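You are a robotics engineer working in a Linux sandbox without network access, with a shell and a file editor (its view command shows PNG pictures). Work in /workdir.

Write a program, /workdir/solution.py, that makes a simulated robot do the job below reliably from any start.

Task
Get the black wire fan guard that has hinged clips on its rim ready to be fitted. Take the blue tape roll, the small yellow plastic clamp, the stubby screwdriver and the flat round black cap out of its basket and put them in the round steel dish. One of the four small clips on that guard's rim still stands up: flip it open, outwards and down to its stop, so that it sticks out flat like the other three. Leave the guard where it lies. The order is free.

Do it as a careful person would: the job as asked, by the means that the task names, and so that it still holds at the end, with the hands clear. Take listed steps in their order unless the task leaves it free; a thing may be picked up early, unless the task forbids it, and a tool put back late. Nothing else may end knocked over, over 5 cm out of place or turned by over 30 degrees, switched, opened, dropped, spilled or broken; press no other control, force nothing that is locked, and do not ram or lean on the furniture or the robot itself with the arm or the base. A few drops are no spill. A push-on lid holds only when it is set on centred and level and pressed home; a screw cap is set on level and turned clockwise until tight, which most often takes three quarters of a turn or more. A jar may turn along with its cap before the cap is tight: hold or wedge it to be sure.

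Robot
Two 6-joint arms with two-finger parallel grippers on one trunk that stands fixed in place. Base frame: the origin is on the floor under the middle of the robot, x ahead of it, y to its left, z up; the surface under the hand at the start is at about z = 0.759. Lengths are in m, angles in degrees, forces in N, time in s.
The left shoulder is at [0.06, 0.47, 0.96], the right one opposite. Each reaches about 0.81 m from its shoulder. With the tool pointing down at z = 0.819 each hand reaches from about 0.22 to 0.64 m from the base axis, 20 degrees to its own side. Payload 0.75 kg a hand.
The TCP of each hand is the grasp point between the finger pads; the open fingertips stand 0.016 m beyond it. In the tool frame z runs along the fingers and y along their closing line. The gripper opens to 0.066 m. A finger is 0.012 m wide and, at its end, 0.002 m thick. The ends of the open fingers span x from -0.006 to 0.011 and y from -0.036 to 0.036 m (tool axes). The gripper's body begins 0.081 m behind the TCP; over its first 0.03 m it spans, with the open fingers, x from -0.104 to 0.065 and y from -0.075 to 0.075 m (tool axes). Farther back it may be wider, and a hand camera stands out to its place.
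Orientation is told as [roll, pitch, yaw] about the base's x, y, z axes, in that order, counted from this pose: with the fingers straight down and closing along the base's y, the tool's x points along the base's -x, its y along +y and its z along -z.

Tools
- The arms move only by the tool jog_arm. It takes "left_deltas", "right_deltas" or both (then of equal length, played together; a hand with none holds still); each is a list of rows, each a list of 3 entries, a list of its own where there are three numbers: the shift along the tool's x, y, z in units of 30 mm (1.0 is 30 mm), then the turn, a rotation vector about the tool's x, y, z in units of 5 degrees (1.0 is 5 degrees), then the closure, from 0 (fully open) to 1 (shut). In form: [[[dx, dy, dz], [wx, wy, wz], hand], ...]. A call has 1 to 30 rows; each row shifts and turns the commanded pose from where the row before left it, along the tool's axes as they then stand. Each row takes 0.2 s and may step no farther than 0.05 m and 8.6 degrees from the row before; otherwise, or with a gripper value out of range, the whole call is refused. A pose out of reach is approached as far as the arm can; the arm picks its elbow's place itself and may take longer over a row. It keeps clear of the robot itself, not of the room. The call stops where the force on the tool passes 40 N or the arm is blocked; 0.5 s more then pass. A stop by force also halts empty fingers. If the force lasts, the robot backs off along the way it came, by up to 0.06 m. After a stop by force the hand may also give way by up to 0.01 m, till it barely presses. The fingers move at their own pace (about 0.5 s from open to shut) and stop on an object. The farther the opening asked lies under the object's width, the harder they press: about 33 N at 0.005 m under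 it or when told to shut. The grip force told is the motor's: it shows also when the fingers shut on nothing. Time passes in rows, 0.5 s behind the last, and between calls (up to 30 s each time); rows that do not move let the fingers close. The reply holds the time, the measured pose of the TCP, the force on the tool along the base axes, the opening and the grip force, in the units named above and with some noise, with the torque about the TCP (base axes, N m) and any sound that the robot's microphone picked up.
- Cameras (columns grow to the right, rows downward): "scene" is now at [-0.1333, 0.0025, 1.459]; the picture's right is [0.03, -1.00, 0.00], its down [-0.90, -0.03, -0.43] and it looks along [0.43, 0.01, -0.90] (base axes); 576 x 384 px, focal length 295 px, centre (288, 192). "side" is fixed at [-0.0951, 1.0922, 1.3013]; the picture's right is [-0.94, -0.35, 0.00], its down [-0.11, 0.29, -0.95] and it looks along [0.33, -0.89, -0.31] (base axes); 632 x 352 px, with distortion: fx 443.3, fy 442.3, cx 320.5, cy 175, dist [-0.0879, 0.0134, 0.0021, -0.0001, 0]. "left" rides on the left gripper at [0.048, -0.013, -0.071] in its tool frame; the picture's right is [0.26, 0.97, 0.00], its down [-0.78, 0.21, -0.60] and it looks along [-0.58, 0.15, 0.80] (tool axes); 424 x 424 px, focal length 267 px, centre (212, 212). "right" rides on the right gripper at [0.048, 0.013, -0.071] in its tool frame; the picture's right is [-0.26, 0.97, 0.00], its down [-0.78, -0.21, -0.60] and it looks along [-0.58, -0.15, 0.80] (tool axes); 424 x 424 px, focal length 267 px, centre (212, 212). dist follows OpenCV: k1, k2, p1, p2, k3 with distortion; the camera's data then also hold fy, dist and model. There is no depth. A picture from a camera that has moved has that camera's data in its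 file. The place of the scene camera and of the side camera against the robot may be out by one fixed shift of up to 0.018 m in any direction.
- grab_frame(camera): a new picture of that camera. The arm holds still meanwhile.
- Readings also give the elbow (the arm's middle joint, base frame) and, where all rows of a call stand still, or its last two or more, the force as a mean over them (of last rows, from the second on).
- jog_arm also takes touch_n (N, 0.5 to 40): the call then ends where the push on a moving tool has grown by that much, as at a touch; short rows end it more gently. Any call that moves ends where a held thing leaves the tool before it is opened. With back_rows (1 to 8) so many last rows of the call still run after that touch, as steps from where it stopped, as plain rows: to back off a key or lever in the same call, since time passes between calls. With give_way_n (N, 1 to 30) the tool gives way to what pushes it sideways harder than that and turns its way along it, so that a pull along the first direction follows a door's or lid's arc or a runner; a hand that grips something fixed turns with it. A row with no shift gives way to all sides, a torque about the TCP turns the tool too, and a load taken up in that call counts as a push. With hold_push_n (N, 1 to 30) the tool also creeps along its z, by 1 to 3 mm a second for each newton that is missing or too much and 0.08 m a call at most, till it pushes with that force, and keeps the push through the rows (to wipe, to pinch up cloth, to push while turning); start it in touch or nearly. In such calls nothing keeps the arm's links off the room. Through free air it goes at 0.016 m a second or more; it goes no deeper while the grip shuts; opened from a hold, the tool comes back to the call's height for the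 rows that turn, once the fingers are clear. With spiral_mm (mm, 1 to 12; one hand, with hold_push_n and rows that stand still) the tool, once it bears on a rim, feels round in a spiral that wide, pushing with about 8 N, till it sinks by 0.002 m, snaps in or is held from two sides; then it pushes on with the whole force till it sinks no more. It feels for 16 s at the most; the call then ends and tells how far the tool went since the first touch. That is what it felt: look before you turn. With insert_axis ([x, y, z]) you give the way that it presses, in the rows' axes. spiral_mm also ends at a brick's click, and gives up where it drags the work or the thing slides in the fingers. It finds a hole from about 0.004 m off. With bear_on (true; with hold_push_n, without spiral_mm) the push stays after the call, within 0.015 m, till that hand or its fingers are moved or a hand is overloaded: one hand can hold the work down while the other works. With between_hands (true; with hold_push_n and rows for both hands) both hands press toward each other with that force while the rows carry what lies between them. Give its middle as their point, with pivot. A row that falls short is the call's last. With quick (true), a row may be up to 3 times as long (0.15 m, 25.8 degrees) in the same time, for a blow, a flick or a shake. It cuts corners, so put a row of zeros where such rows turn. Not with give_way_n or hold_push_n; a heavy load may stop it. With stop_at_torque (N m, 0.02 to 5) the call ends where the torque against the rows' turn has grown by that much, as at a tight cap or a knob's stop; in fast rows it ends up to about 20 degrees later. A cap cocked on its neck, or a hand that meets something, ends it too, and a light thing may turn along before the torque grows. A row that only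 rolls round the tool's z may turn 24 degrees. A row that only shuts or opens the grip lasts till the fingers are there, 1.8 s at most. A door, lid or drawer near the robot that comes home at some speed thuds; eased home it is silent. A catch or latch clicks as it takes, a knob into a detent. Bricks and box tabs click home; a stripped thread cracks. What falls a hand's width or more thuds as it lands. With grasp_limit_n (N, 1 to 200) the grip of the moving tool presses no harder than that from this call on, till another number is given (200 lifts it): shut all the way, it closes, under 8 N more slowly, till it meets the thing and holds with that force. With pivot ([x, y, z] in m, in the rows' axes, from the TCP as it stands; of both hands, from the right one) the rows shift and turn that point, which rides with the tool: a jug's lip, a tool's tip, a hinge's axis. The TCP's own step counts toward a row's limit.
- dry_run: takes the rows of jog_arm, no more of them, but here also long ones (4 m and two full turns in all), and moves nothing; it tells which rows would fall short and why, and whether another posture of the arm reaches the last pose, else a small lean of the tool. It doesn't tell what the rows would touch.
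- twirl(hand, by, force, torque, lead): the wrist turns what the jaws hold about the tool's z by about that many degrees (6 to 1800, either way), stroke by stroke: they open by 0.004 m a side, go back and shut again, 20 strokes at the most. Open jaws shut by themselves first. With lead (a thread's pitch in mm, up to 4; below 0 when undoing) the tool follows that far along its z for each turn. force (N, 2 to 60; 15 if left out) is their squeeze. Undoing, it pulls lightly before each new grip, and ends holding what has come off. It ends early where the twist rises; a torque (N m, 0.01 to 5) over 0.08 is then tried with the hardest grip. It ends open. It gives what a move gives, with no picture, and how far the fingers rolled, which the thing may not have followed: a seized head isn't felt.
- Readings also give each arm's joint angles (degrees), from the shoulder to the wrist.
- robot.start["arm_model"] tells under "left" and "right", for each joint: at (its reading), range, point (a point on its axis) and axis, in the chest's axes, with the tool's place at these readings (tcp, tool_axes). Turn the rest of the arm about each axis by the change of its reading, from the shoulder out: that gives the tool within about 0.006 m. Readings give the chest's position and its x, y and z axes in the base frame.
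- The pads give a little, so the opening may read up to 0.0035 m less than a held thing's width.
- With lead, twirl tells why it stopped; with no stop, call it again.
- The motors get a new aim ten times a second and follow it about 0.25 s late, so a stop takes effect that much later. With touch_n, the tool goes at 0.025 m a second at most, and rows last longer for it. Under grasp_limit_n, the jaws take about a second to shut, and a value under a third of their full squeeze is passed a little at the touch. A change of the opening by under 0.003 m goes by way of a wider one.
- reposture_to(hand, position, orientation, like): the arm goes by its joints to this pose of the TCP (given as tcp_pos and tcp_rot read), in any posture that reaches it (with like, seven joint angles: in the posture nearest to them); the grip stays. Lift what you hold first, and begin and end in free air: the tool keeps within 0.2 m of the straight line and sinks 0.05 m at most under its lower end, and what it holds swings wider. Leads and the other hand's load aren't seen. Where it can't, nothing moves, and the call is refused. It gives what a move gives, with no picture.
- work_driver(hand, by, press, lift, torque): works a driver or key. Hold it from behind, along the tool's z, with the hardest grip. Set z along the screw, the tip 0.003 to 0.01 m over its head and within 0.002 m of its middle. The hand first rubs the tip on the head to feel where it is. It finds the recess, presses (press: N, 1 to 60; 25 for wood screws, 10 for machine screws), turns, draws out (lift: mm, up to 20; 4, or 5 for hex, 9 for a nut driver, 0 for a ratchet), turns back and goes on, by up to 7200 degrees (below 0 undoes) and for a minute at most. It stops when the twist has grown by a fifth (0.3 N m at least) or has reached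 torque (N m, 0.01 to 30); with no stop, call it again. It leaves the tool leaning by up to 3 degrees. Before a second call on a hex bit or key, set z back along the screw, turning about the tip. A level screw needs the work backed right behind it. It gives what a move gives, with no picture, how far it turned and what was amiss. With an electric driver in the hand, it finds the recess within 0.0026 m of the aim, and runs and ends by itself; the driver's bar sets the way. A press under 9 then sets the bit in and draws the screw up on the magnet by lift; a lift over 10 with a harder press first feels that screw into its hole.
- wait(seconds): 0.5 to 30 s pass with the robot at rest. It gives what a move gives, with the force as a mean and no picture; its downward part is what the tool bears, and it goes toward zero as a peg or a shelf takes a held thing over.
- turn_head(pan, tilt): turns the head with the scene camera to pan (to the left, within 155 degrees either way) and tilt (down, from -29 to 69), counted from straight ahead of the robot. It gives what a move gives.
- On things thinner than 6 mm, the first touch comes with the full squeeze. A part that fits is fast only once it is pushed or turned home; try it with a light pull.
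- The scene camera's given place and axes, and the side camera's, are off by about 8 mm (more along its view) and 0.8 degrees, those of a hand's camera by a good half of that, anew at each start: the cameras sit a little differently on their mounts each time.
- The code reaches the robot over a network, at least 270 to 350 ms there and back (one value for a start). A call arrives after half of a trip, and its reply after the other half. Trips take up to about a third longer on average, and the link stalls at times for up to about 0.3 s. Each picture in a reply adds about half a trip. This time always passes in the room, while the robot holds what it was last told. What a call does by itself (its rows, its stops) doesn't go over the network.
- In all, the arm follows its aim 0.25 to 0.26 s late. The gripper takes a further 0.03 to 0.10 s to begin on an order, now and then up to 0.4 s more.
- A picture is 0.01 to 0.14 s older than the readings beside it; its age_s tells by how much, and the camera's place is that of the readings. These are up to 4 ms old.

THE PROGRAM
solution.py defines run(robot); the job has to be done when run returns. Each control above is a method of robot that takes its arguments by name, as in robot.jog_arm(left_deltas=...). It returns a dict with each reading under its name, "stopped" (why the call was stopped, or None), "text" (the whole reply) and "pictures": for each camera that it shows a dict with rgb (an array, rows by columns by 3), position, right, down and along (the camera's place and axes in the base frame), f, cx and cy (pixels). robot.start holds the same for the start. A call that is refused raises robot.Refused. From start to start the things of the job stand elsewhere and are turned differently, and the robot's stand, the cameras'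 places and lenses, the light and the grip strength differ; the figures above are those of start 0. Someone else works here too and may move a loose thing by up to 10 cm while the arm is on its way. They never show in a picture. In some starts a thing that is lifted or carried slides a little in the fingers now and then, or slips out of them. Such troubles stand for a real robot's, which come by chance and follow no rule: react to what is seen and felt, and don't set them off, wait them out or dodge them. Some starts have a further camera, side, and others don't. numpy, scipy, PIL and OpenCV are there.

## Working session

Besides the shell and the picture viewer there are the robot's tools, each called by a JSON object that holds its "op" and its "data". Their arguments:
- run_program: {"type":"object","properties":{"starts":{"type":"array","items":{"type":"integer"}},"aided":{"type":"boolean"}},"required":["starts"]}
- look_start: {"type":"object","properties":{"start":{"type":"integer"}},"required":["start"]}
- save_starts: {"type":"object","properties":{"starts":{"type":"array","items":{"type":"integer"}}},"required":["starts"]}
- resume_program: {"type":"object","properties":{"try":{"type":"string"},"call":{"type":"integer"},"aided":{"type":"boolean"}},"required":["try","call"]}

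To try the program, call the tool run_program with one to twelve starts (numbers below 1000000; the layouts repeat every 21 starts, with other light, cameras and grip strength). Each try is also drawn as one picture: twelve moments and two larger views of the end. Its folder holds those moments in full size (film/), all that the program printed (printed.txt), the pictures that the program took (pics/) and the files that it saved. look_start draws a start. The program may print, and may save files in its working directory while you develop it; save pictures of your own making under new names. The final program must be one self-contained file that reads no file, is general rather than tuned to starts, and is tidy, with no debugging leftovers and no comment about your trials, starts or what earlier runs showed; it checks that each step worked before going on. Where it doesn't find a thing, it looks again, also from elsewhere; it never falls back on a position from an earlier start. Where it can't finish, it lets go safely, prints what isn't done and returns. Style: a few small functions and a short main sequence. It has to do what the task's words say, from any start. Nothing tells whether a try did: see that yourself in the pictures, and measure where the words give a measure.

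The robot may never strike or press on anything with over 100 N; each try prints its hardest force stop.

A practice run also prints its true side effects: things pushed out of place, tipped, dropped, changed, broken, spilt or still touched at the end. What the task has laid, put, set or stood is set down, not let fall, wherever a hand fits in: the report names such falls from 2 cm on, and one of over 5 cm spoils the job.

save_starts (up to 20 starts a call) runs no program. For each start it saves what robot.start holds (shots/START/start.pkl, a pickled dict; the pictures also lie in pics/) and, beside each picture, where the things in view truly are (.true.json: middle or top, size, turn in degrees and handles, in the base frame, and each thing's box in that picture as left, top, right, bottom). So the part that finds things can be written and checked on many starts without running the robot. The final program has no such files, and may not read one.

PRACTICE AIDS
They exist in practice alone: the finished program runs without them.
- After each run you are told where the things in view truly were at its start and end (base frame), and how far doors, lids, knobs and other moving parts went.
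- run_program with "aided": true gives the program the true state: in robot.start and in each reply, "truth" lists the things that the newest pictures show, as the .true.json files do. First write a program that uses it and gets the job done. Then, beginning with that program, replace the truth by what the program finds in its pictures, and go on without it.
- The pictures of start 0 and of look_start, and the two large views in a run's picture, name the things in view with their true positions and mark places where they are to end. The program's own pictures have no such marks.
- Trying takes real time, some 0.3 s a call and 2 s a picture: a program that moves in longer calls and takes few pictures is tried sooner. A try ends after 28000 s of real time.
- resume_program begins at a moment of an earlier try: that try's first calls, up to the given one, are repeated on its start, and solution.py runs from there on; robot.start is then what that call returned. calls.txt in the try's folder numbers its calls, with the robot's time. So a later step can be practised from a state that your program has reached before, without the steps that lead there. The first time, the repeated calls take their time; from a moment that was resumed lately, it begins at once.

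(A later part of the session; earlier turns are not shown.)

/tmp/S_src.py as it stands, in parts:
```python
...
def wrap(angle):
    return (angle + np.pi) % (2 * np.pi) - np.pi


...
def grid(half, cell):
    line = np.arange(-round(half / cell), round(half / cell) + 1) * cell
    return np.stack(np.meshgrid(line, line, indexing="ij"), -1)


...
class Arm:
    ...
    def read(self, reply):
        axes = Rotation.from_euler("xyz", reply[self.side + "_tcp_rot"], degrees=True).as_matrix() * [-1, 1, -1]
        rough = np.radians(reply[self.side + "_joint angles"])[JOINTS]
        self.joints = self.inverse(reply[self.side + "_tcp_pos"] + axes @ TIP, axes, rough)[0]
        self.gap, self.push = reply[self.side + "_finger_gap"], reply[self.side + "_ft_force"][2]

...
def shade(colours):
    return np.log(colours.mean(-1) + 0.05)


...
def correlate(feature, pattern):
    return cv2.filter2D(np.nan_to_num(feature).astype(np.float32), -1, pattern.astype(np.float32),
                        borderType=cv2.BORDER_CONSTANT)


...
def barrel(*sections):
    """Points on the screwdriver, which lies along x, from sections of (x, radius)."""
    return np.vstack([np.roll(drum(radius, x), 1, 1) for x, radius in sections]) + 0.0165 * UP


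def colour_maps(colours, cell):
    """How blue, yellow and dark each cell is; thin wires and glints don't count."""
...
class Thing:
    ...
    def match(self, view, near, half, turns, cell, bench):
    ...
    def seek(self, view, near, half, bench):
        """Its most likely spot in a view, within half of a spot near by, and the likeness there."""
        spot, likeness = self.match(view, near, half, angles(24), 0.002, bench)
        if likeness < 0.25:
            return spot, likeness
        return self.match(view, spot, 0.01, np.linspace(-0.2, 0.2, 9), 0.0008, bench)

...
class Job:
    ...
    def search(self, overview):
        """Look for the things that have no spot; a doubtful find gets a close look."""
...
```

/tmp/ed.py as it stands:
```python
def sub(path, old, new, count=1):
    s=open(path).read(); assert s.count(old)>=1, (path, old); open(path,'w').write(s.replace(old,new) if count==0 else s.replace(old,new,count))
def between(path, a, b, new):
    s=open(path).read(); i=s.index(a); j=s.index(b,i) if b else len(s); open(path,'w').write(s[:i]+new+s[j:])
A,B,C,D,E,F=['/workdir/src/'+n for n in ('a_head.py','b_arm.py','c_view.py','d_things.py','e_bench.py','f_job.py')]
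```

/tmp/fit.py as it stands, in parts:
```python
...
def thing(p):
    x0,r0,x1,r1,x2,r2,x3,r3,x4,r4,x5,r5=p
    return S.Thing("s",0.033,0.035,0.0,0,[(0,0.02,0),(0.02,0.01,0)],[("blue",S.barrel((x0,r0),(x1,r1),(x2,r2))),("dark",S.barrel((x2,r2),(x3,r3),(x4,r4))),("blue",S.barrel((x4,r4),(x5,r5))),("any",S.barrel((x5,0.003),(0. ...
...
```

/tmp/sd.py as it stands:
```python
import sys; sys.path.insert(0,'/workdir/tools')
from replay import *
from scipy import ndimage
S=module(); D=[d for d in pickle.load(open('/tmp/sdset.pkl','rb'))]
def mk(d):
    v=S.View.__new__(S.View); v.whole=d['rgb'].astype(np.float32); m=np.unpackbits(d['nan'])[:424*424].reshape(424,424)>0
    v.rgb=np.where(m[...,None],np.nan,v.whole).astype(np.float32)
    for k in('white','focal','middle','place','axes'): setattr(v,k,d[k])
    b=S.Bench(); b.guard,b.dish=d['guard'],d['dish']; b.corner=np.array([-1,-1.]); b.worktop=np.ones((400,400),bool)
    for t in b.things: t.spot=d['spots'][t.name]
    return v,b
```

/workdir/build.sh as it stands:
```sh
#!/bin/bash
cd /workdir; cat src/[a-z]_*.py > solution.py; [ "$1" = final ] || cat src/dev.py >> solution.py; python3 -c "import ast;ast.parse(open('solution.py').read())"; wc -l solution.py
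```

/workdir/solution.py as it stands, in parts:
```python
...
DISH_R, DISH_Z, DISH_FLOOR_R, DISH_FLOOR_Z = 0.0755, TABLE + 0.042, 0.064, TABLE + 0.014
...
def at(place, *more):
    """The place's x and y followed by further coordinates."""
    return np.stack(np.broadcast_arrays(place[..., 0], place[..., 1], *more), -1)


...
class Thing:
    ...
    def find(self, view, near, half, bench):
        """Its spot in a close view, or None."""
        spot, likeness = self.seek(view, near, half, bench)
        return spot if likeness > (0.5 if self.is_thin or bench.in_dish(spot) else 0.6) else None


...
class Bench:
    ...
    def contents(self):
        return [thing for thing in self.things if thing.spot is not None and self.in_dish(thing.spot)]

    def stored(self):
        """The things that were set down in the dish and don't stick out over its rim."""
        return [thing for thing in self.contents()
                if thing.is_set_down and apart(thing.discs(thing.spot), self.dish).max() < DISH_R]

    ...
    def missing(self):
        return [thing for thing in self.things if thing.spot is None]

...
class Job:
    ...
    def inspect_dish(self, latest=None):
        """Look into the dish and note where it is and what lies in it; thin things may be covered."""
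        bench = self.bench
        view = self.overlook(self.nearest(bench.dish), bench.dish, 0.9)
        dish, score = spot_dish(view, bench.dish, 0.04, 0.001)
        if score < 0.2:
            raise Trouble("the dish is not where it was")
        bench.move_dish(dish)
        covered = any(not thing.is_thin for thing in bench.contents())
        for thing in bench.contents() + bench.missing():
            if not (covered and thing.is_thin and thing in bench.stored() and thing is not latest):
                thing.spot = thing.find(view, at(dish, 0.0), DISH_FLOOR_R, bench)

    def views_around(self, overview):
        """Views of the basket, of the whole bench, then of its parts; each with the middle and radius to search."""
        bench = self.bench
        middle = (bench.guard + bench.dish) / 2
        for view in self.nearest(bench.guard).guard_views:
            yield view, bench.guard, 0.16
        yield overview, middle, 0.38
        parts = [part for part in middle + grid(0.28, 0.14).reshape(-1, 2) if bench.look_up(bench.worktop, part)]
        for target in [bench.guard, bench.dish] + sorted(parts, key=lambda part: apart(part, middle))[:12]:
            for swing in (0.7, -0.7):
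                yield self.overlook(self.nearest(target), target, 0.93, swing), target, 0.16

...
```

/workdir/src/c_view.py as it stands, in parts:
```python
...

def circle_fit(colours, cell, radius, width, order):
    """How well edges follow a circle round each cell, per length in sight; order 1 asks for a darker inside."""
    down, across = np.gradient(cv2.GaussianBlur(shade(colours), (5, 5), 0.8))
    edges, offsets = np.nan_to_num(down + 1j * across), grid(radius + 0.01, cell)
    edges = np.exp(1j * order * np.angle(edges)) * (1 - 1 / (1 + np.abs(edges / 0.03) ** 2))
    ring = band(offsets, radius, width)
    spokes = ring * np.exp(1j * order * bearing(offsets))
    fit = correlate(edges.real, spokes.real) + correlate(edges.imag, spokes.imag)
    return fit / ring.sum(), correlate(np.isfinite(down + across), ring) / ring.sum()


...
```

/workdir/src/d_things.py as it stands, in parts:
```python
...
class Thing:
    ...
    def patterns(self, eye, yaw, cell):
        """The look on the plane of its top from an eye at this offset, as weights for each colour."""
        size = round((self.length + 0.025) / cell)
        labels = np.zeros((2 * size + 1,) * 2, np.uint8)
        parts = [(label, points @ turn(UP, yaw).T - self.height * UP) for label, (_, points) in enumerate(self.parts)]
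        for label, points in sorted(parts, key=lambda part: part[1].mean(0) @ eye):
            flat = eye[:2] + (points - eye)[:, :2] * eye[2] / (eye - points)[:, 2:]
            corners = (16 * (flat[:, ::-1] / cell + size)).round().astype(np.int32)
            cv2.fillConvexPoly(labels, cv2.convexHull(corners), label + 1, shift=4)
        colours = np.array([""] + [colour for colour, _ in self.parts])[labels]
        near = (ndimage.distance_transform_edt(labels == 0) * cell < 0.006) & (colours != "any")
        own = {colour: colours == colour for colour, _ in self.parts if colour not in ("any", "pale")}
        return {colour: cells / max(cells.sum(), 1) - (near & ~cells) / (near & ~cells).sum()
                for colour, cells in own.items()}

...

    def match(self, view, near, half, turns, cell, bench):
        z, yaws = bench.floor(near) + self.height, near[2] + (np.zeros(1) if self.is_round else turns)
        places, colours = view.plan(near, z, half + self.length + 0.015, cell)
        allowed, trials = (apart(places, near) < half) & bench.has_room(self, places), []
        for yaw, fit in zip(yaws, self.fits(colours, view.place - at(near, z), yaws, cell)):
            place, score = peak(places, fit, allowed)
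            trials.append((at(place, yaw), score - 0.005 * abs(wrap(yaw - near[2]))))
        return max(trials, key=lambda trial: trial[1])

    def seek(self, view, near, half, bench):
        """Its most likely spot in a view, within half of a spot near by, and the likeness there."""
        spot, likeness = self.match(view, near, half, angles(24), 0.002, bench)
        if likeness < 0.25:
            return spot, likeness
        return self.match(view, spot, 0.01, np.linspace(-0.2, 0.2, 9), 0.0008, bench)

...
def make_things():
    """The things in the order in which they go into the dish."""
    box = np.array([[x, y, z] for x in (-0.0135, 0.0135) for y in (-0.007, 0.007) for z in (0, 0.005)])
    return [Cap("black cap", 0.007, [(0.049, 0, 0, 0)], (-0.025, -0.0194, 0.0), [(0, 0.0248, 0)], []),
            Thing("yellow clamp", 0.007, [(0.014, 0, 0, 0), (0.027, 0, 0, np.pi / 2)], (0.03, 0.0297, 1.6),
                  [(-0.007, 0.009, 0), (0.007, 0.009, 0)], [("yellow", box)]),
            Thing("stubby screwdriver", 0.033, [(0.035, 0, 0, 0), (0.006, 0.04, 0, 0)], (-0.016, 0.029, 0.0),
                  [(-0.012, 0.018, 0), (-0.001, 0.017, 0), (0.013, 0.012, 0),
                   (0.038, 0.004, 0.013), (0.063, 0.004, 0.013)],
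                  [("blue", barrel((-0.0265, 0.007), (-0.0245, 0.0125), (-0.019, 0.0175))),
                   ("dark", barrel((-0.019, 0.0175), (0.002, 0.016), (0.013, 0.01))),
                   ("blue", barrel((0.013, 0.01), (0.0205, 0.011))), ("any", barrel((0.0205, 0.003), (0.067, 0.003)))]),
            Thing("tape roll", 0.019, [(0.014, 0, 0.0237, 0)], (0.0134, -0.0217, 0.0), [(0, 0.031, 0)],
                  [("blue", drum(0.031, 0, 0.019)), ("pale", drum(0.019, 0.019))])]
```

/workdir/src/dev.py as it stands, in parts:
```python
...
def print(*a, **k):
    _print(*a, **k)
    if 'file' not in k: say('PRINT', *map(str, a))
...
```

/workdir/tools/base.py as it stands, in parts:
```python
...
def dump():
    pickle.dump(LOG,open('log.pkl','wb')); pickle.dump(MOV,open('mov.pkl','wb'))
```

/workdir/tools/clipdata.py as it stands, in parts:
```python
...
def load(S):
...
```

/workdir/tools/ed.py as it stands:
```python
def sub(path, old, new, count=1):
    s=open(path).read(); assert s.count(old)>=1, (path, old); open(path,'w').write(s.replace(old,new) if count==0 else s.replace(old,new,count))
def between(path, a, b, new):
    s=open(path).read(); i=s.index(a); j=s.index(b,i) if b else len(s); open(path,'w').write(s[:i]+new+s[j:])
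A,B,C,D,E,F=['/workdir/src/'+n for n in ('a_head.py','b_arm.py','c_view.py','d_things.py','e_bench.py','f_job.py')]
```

View /tmp/a.png

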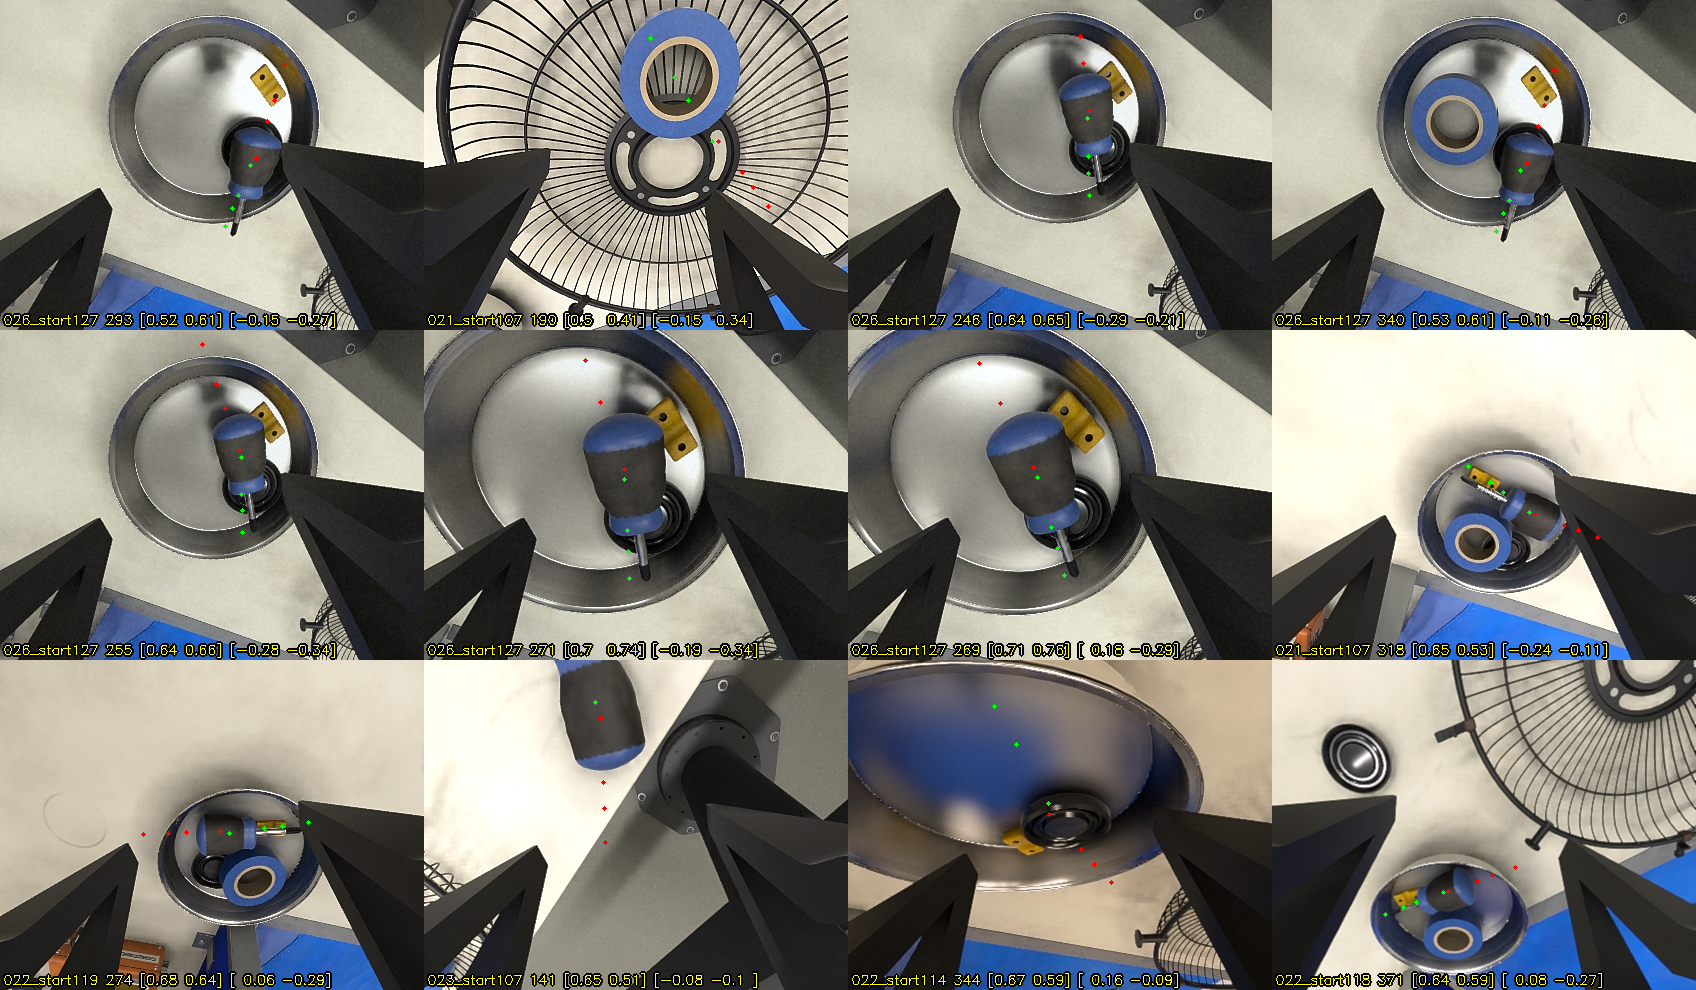

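```bash
cd /workdir && export OMP_NUM_THREADS=1 && cp -r src old/src_026 && python3 - <<'E'
exec(open('/workdir/tools/ed.py').read())
sub(C,'''def circle_fit(colours, cell, radius, width, order):
    """How well edges follow a circle round each cell, per length in sight; order 1 asks for a darker inside."""
    down, across = np.gradient(cv2.GaussianBlur(shade(colours), (5, 5), 0.8))
    edges, offsets = np.nan_to_num(down + 1j * across), grid(radius + 0.01, cell)
    edges = np.exp(1j * order * np.angle(edges)) * (1 - 1 / (1 + np.abs(edges / 0.03) ** 2))
    ring''','''def edge_map(colours, order):
    """Edges as complex numbers up to 1 that point to the paler side; in order 2, both sides come to the same."""
    down, across = np.gradient(cv2.GaussianBlur(shade(colours), (5, 5), 0.8))
    slopes = down + 1j * across
    return np.exp(1j * order * np.angle(slopes)) * (1 - 1 / (1 + (np.abs(slopes) / 0.03) ** 2))


def circle_fit(colours, cell, radius, width, order):
    """How well edges follow a circle round each cell, and the share of that circle that is in sight."""
    edges, offsets = edge_map(colours, order), grid(radius + 0.01, cell)
    ring''')
sub(C,"correlate(np.isfinite(down + across), ring)","correlate(np.isfinite(edges), ring)")
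between(D,'''        near = (ndimage.distance_transform_edt(labels == 0)''','    def match(','''        near = (ndimage.distance_transform_edt(labels == 0) * cell < 0.006) & (colours != "shaft")
        own = {colour: colours == colour for colour, _ in self.parts if colour != "pale"}
        return {colour: cells / max(cells.sum(), 1) - (colour != "shaft") * (near & ~cells) / (near & ~cells).sum()
                for colour, cells in own.items()}

    def fits(self, colours, eye, yaws, cell):
        """For each yaw, how well the colours round each cell agree with its look; a shaft shows as lengthwise edges."""
        maps, edges = colour_maps(colours, cell), edge_map(colours, 2)
        for yaw in yaws:
            patterns = self.patterns(eye, yaw, cell)
            fits = [correlate(maps[colour], patterns[colour]).clip(0) for colour in maps if colour in patterns]
            fit = np.prod(fits, 0) ** (1 / len(fits))
            if "shaft" in patterns:
                fit += 0.3 * (correlate(-(edges * np.exp(-2j * yaw)).real, patterns["shaft"]).clip(0, 0.5) - 0.35)
            yield fit

''')
sub(D,'("any", barrel((0.0205, 0.003), (0.067, 0.003)))]),','("shaft", barrel((0.0205, 0.003), (0.067, 0.003)))]),')
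sub(D,'''("blue", barrel((0.013, 0.01), (0.0205, 0.011))), ("shaft"''','''("blue", barrel((0.013, 0.01), (0.0205, 0.011))),
                   ("shaft"''')
sub(D,"return self.match(view, spot, 0.01, np.linspace(-0.2, 0.2, 9), 0.0008, bench)","return self.match(view, spot, 0.01, np.add.outer([0, np.pi], np.linspace(-0.3, 0.3, 13)).ravel(), 0.0008, bench)")
E
cat > /tmp/sd4.py <<'E'
import sys; sys.path.insert(0,'/tmp')
from sd import *
R=[]
for i,d in enumerate(D):
    if d['half']>0.2 or i%2!=int(sys.argv[1]): continue
    v,b=mk(d); t=b.things[2]
    sp,l=t.seek(v,d['near'],d['half'],b)
    l2=t.match(v,sp+[0,0,np.pi],0.012,np.linspace(-0.3,0.3,13),0.0008,b)[1] if l>0.45 else 0
    R.append((i,sp,l,l2))
pickle.dump(R,open(f'/tmp/Q{sys.argv[1]}.pkl','wb'))
E
cat > /tmp/sd5.py <<'E'
import sys; sys.path.insert(0,'/tmp')
from sd import *
R=pickle.load(open('/tmp/Q0.pkl','rb'))+pickle.load(open('/tmp/Q1.pkl','rb'))
H=lambda x:np.histogram(x,np.arange(-0.1,1.05,0.05))[0]
for half in (0.05,0.064,0.16):
    print(half,'old',H([D[r[0]]['like'] for r in R if D[r[0]]['half']==half]),'\n     new',H([r[2] for r in R if D[r[0]]['half']==half]))
G=[r for r in R if r[2]>0.5]
print('margin',np.percentile([r[2]-r[3] for r in G],[0,2,5,10,50]).round(2))
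for r in sorted(G,key=lambda r:r[2]-r[3])[:8]+[r for r in G if abs(S.wrap(r[1][2]-D[r[0]]['spot'][2]))>1]+[r for r in R if (r[2]>0.55)!=(D[r[0]]['like']>0.55)]:
    d=D[r[0]]; print(d['run'],d['n'],d['half'],f"old {d['like']:.2f} new {r[2]:.2f} {r[3]:.2f} dyaw {np.degrees(S.wrap(r[1][2]-d['spot'][2])):.0f}")
T=[(r,D[r[0]]) for r in G if D[r[0]]['truth'] and D[r[0]]['truth']['n']==D[r[0]]['n'] and D[r[0]]['like']>0.6]
for k,f in (('old',lambda r,d:d['spot'][2]),('new',lambda r,d:r[1][2])):
    print(k,'yaw err',np.percentile([abs(np.degrees(S.wrap(f(r,d)-np.radians(d['truth']['yaw'])))) for r,d in T],[50,90,98,100]).round(1),len(T))
E
time (python3 /tmp/sd4.py 0 & (sleep 2; python3 /tmp/sd4.py 1); wait); python3 /tmp/sd5.py
```

```text
0.05 old [ 0  0  2  0  1  0  1  0  0  0 30 25  9  3  8  4  3  8 27 66 42  0] 
     new [ 0  0  2  1  0  0  1  0  0  0 36 28  9  2  2  6  1  9 46 52 33  1]
0.064 old [ 0  0  4 31 48  9  6  7  2  0  1  0  1  7  5 19 36 43 18  1  0  0] 
     new [ 0  0  0 24 63  6 11  3  1  0  0  8  3  1  2 13 29 41 23  9  1  0]
0.16 old [ 0  0  0  0  0  0  0  0  0  0  1 19  0  0  0  0  0  0  4  0  0  0] 
     new [ 0  0  0  0  0  0  0  0  0  0 17  3  0  0  0  0  0  1  0  0  0  0]
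margin [0.04 0.09 0.12 0.15 0.28]
026_start127 293 0.064 old 0.62 new 0.53 0.49 dyaw 180
026_start127 340 0.064 old 0.61 new 0.52 0.49 dyaw 179
022_start114 346 0.05 old 0.63 new 0.53 0.45 dyaw -6
022_start114 332 0.05 old 0.65 new 0.52 0.43 dyaw 10
026_start127 269 0.05 old 0.76 new 0.72 0.63 dyaw 174
026_start127 271 0.05 old 0.73 new 0.69 0.61 dyaw 171
022_start114 344 0.05 old 0.66 new 0.57 0.48 dyaw 9
023_start112 161 0.05 old 0.57 new 0.51 0.41 dyaw -3
023_start107 139 0.05 old 0.69 new 0.70 0.59 dyaw -174
026_start127 255 0.064 old 0.66 new 0.65 0.54 dyaw -177
026_start127 271 0.05 old 0.73 new 0.69 0.61 dyaw 171
026_start127 340 0.064 old 0.61 new 0.52 0.49 dyaw 179
026_start127 246 0.064 old 0.66 new 0.65 0.53 dyaw 180
026_start127 269 0.05 old 0.76 new 0.72 0.63 dyaw 174
026_start127 293 0.064 old 0.62 new 0.53 0.49 dyaw 180
022_start114 286 0.064 old 0.59 new 0.47 0.47 dyaw -159
022_start114 303 0.064 old 0.59 new 0.47 0.48 dyaw -162
022_start114 320 0.064 old 0.60 new 0.47 0.48 dyaw -159
022_start114 338 0.05 old 0.63 new 0.53 0.41 dyaw -2
022_start114 342 0.05 old 0.63 new 0.50 0.39 dyaw 13
022_start114 346 0.05 old 0.63 new 0.53 0.45 dyaw -6
022_start114 396 0.064 old 0.60 new 0.47 0.49 dyaw -162
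022_start114 470 0.064 old 0.56 new 0.47 0.47 dyaw 9
022_start114 519 0.05 old 0.63 new 0.52 0.42 dyaw 7
023_start104 76 0.05 old 0.53 new 0.55 0.27 dyaw -3
023_start112 161 0.05 old 0.57 new 0.51 0.41 dyaw -3
023_start112 253 0.05 old 0.58 new 0.48 0.41 dyaw -9
026_start127 340 0.064 old 0.61 new 0.52 0.49 dyaw 179
026_start132 10 0.16 old 0.85 new -0.10 0.00 dyaw -60
015_start6 10 0.16 old 0.83 new -0.10 0.00 dyaw -75
021_start111 10 0.16 old 0.83 new -0.10 0.00 dyaw -90
022_start114 332 0.05 old 0.65 new 0.52 0.43 dyaw 10
022_start114 336 0.05 old 0.62 new 0.52 0.39 dyaw -0
022_start114 340 0.05 old 0.59 new 0.49 0.36 dyaw -0
022_start114 359 0.064 old 0.56 new 0.47 0.48 dyaw 9
022_start114 433 0.064 old 0.58 new 0.47 0.48 dyaw 11
022_start114 507 0.064 old 0.59 new 0.48 0.47 dyaw -159
023_start107 141 0.05 old 0.64 new 0.54 0.43 dyaw -0
026_start127 293 0.064 old 0.62 new 0.53 0.49 dyaw 180
old yaw err [  2.9   4.9   9.9 176.3] 105
new yaw err [ 2.   4.9  9.2 11. ] 105
real	3m34.916s
user	6m54.335s
sys	0m5.763s
```

```bash
cd /workdir && export OMP_NUM_THREADS=1 && cat > tools/dishes.py <<'E'
import re,sys,glob,pickle,numpy as np
rows={'put':[],'inspect':[]}
for f in sorted(sum((glob.glob(f'runs/{p}*/dev.txt') for p in sys.argv[1:]),[])):
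    L=open(f).read().split('\n'); held=False
    for k,l in enumerate(L):
        if ' grip ' in l: held=bool(re.search(r'grip \w+ 0.0 ',l))
        m=re.search(r'\[(\d+) .*  dish \(\[(.*?)\] ([\d.]+)\) \[(.*?)\]',l)
        if m and 'clips' not in L[k+1]:
            nxt=[x for x in L[k+1:] if ' lower ' in x or 'PRINT' in x][:1]
            rows['put' if held else 'inspect'].append((round(float(m[3]),2),f.split('/')[1],m[1],' '.join(m[4].split()),nxt[0].split(']')[1].strip()[:40] if held and nxt else ''))
for k,v in rows.items():
    print(k,len(v),np.histogram([x[0] for x in v],np.arange(0,1.01,0.05))[0])
    for x in sorted(v)[:12]: print('   ',x)
E
python3 tools/dishes.py 015 02
```

```text
put 254 [ 1  1  3  3  2  9 16 17 38 26 37 40 17 23 14  7  0  0  0  0]
    (0.03, '022_start118', '62', '19. 4.', 'PRINT Trouble: the dish is not where it ')
    (0.05, '022_start119', '59', '0. -20.', 'PRINT Trouble: the dish is not where it ')
    (0.1, '022_start114', '262', '-19. 6.', 'PRINT Trouble: the dish is not where it ')
    (0.14, '022_start114', '412', '2. -12.', 'PRINT Trouble: the dish is not where it ')
    (0.15, '022_start114', '486', '-18. 2.', 'PRINT Trouble: the dish is not where it ')
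    (0.16, '022_start114', '375', '-12. -2.', 'PRINT Trouble: the dish is not where it ')
    (0.16, '022_start114', '449', '1. -12.', 'PRINT Trouble: the dish is not where it ')
    (0.19, '026_start124', '57', '17. -10.', 'lower right 26.2')
    (0.23, '015_start18', '158', '-5. -2.', 'lower left 6.4')
    (0.23, '022_start114', '531', '11. 16.', 'lower left 31.8')
    (0.26, '023_start109', '194', '1. -12.', 'lower left 5.0')
    (0.27, '023_start20', '86', '14. -6.', 'lower left 4.7')
inspect 361 [ 0  0  0  0  0  0  8  0  9 19 32 64 73 83 45 28  0  0  0  0]
    (0.32, '022_start114', '286', '29. 3.', '')
    (0.32, '022_start114', '303', '28. 5.', '')
    (0.32, '022_start114', '320', '31. 4.', '')
    (0.32, '022_start114', '359', '29. 3.', '')
    (0.32, '022_start114', '433', '28. 4.', '')
    (0.33, '022_start114', '396', '29. 4.', '')
    (0.33, '022_start114', '470', '28. 3.', '')
    (0.33, '022_start114', '507', '30. 3.', '')
    (0.4, '015_start52', '145', '-3. 3.', '')
    (0.42, '015_start52', '10', '-14. 4.', '')
    (0.42, '015_start52', '46', '-8. 6.', '')
    (0.43, '015_start52', '170', '-1. 8.', '')
```

```bash
cd /workdir && python3 - <<'E'
exec(open('/workdir/tools/ed.py').read())
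between(F,'        covered = any(not thing.is_thin','    def views_around','''        for thing in bench.things[::-1]:
            covered = thing.is_thin and thing is not latest and any(not other.is_thin for other in bench.contents())
            if thing in bench.contents() + bench.missing() and not (covered and thing in bench.stored()):
                thing.spot = thing.find(view, at(dish, 0.0), DISH_FLOOR_R, bench)

''')
sub(D,"        return self.match(view, spot, 0.01, np.add.outer([0, np.pi], np.linspace(-0.3, 0.3, 13)).ravel(), 0.0008, bench)",
"""        both_ways = np.add.outer([0, np.pi], np.linspace(-0.3, 0.3, 13)).ravel()
        return self.match(view, spot, 0.01, both_ways, 0.0008, bench)""")
E
./build.sh final; awk 'length>120' solution.py; python3 -m pyflakes solution.py 2>&1 | head; ./build.sh; sed -n '/^class Thing/,/^def make_things/p' solution.py
```

```text
1087 solution.py
python3.13: No module named pyflakes
1154 solution.py
class Thing:
    """A thing to move: its holds as (width, along, beside, turn), the best one first; its slot in the dish; its
    outline as discs of (x, radius, height of the underside); and its convex parts by colour."""

    def __init__(self, name, height, holds, slot, discs, parts):
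        self.name, self.height, self.slot, self.parts = name, height, slot, parts
        self.grips = [Grip(width, along, beside, yaw + flip, lean, 6 * rank)
                      for rank, (width, along, beside, yaw) in enumerate(holds) for flip, lean in STANCES]
        self.along, self.radii, self.under = np.transpose(discs)
        self.is_round, self.is_thin = len(discs) == 1, height < 0.01
        self.length = np.max(np.abs(self.along) + self.radii)
        self.hang = self.length + self.grips[0].beside  # how far it hangs down if it swivels at the fingertips
        self.carry_z = RIM_Z + 0.015 + self.hang
        self.spot, self.is_set_down, self.failures = None, False, 0

    def discs(self, spots):
        return spots[..., None, :2] + self.along[:, None] * heading(spots[..., 2:])

    def turns(self, spots):
        """The spots with all the yaws that come to the same."""
        return at(spots[..., None, :], spots[..., 2:] + angles(24 if self.is_round else 1))

    def patterns(self, eye, yaw, cell):
        """The look on the plane of its top from an eye at this offset, as weights for each colour."""
        size = round((self.length + 0.025) / cell)
        labels = np.zeros((2 * size + 1,) * 2, np.uint8)
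        parts = [(label, points @ turn(UP, yaw).T - self.height * UP) for label, (_, points) in enumerate(self.parts)]
        for label, points in sorted(parts, key=lambda part: part[1].mean(0) @ eye):
            flat = eye[:2] + (points - eye)[:, :2] * eye[2] / (eye - points)[:, 2:]
            corners = (16 * (flat[:, ::-1] / cell + size)).round().astype(np.int32)
            cv2.fillConvexPoly(labels, cv2.convexHull(corners), label + 1, shift=4)
        colours = np.array([""] + [colour for colour, _ in self.parts])[labels]
        near = (ndimage.distance_transform_edt(labels == 0) * cell < 0.006) & (colours != "shaft")
        own = {colour: colours == colour for colour, _ in self.parts if colour != "pale"}
        return {colour: cells / max(cells.sum(), 1) - (colour != "shaft") * (near & ~cells) / (near & ~cells).sum()
                for colour, cells in own.items()}

    def fits(self, colours, eye, yaws, cell):
        """For each yaw, how well the colours round each cell agree with its look; a shaft shows as lengthwise edges."""
        maps, edges = colour_maps(colours, cell), edge_map(colours, 2)
        for yaw in yaws:
            patterns = self.patterns(eye, yaw, cell)
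            fits = [correlate(maps[colour], patterns[colour]).clip(0) for colour in maps if colour in patterns]
            fit = np.prod(fits, 0) ** (1 / len(fits))
            if "shaft" in patterns:
                fit += 0.3 * (correlate(-(edges * np.exp(-2j * yaw)).real, patterns["shaft"]).clip(0, 0.5) - 0.35)
            yield fit

    def match(self, view, near, half, turns, cell, bench):
        z, yaws = bench.floor(near) + self.height, near[2] + (np.zeros(1) if self.is_round else turns)
        places, colours = view.plan(near, z, half + self.length + 0.015, cell)
        allowed, trials = (apart(places, near) < half) & bench.has_room(self, places), []
        for yaw, fit in zip(yaws, self.fits(colours, view.place - at(near, z), yaws, cell)):
            place, score = peak(places, fit, allowed)
            trials.append((at(place, yaw), score - 0.005 * abs(wrap(yaw - near[2]))))
        return max(trials, key=lambda trial: trial[1])

    def seek(self, view, near, half, bench):
        """Its most likely spot in a view, within half of a spot near by, and the likeness there."""
        spot, likeness = self.match(view, near, half, angles(24), 0.002, bench)
        if likeness < 0.25:
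            return spot, likeness
        both_ways = np.add.outer([0, np.pi], np.linspace(-0.3, 0.3, 13)).ravel()
        return self.match(view, spot, 0.01, both_ways, 0.0008, bench)

    def find(self, view, near, half, bench):
        """Its spot in a close view, or None."""
        spot, likeness = self.seek(view, near, half, bench)
        return spot if likeness > (0.5 if self.is_thin or bench.in_dish(spot) else 0.6) else None


class Cap(Thing):
    """The cap is known by its outline, since upside down it is a glossy dome that may look pale."""

    def fits(self, colours, eye, yaws, cell):
        yield sum(circle_fit(colours, cell, self.length, cell, order)[0] for order in (1, 2)) / 2


def make_things():
```

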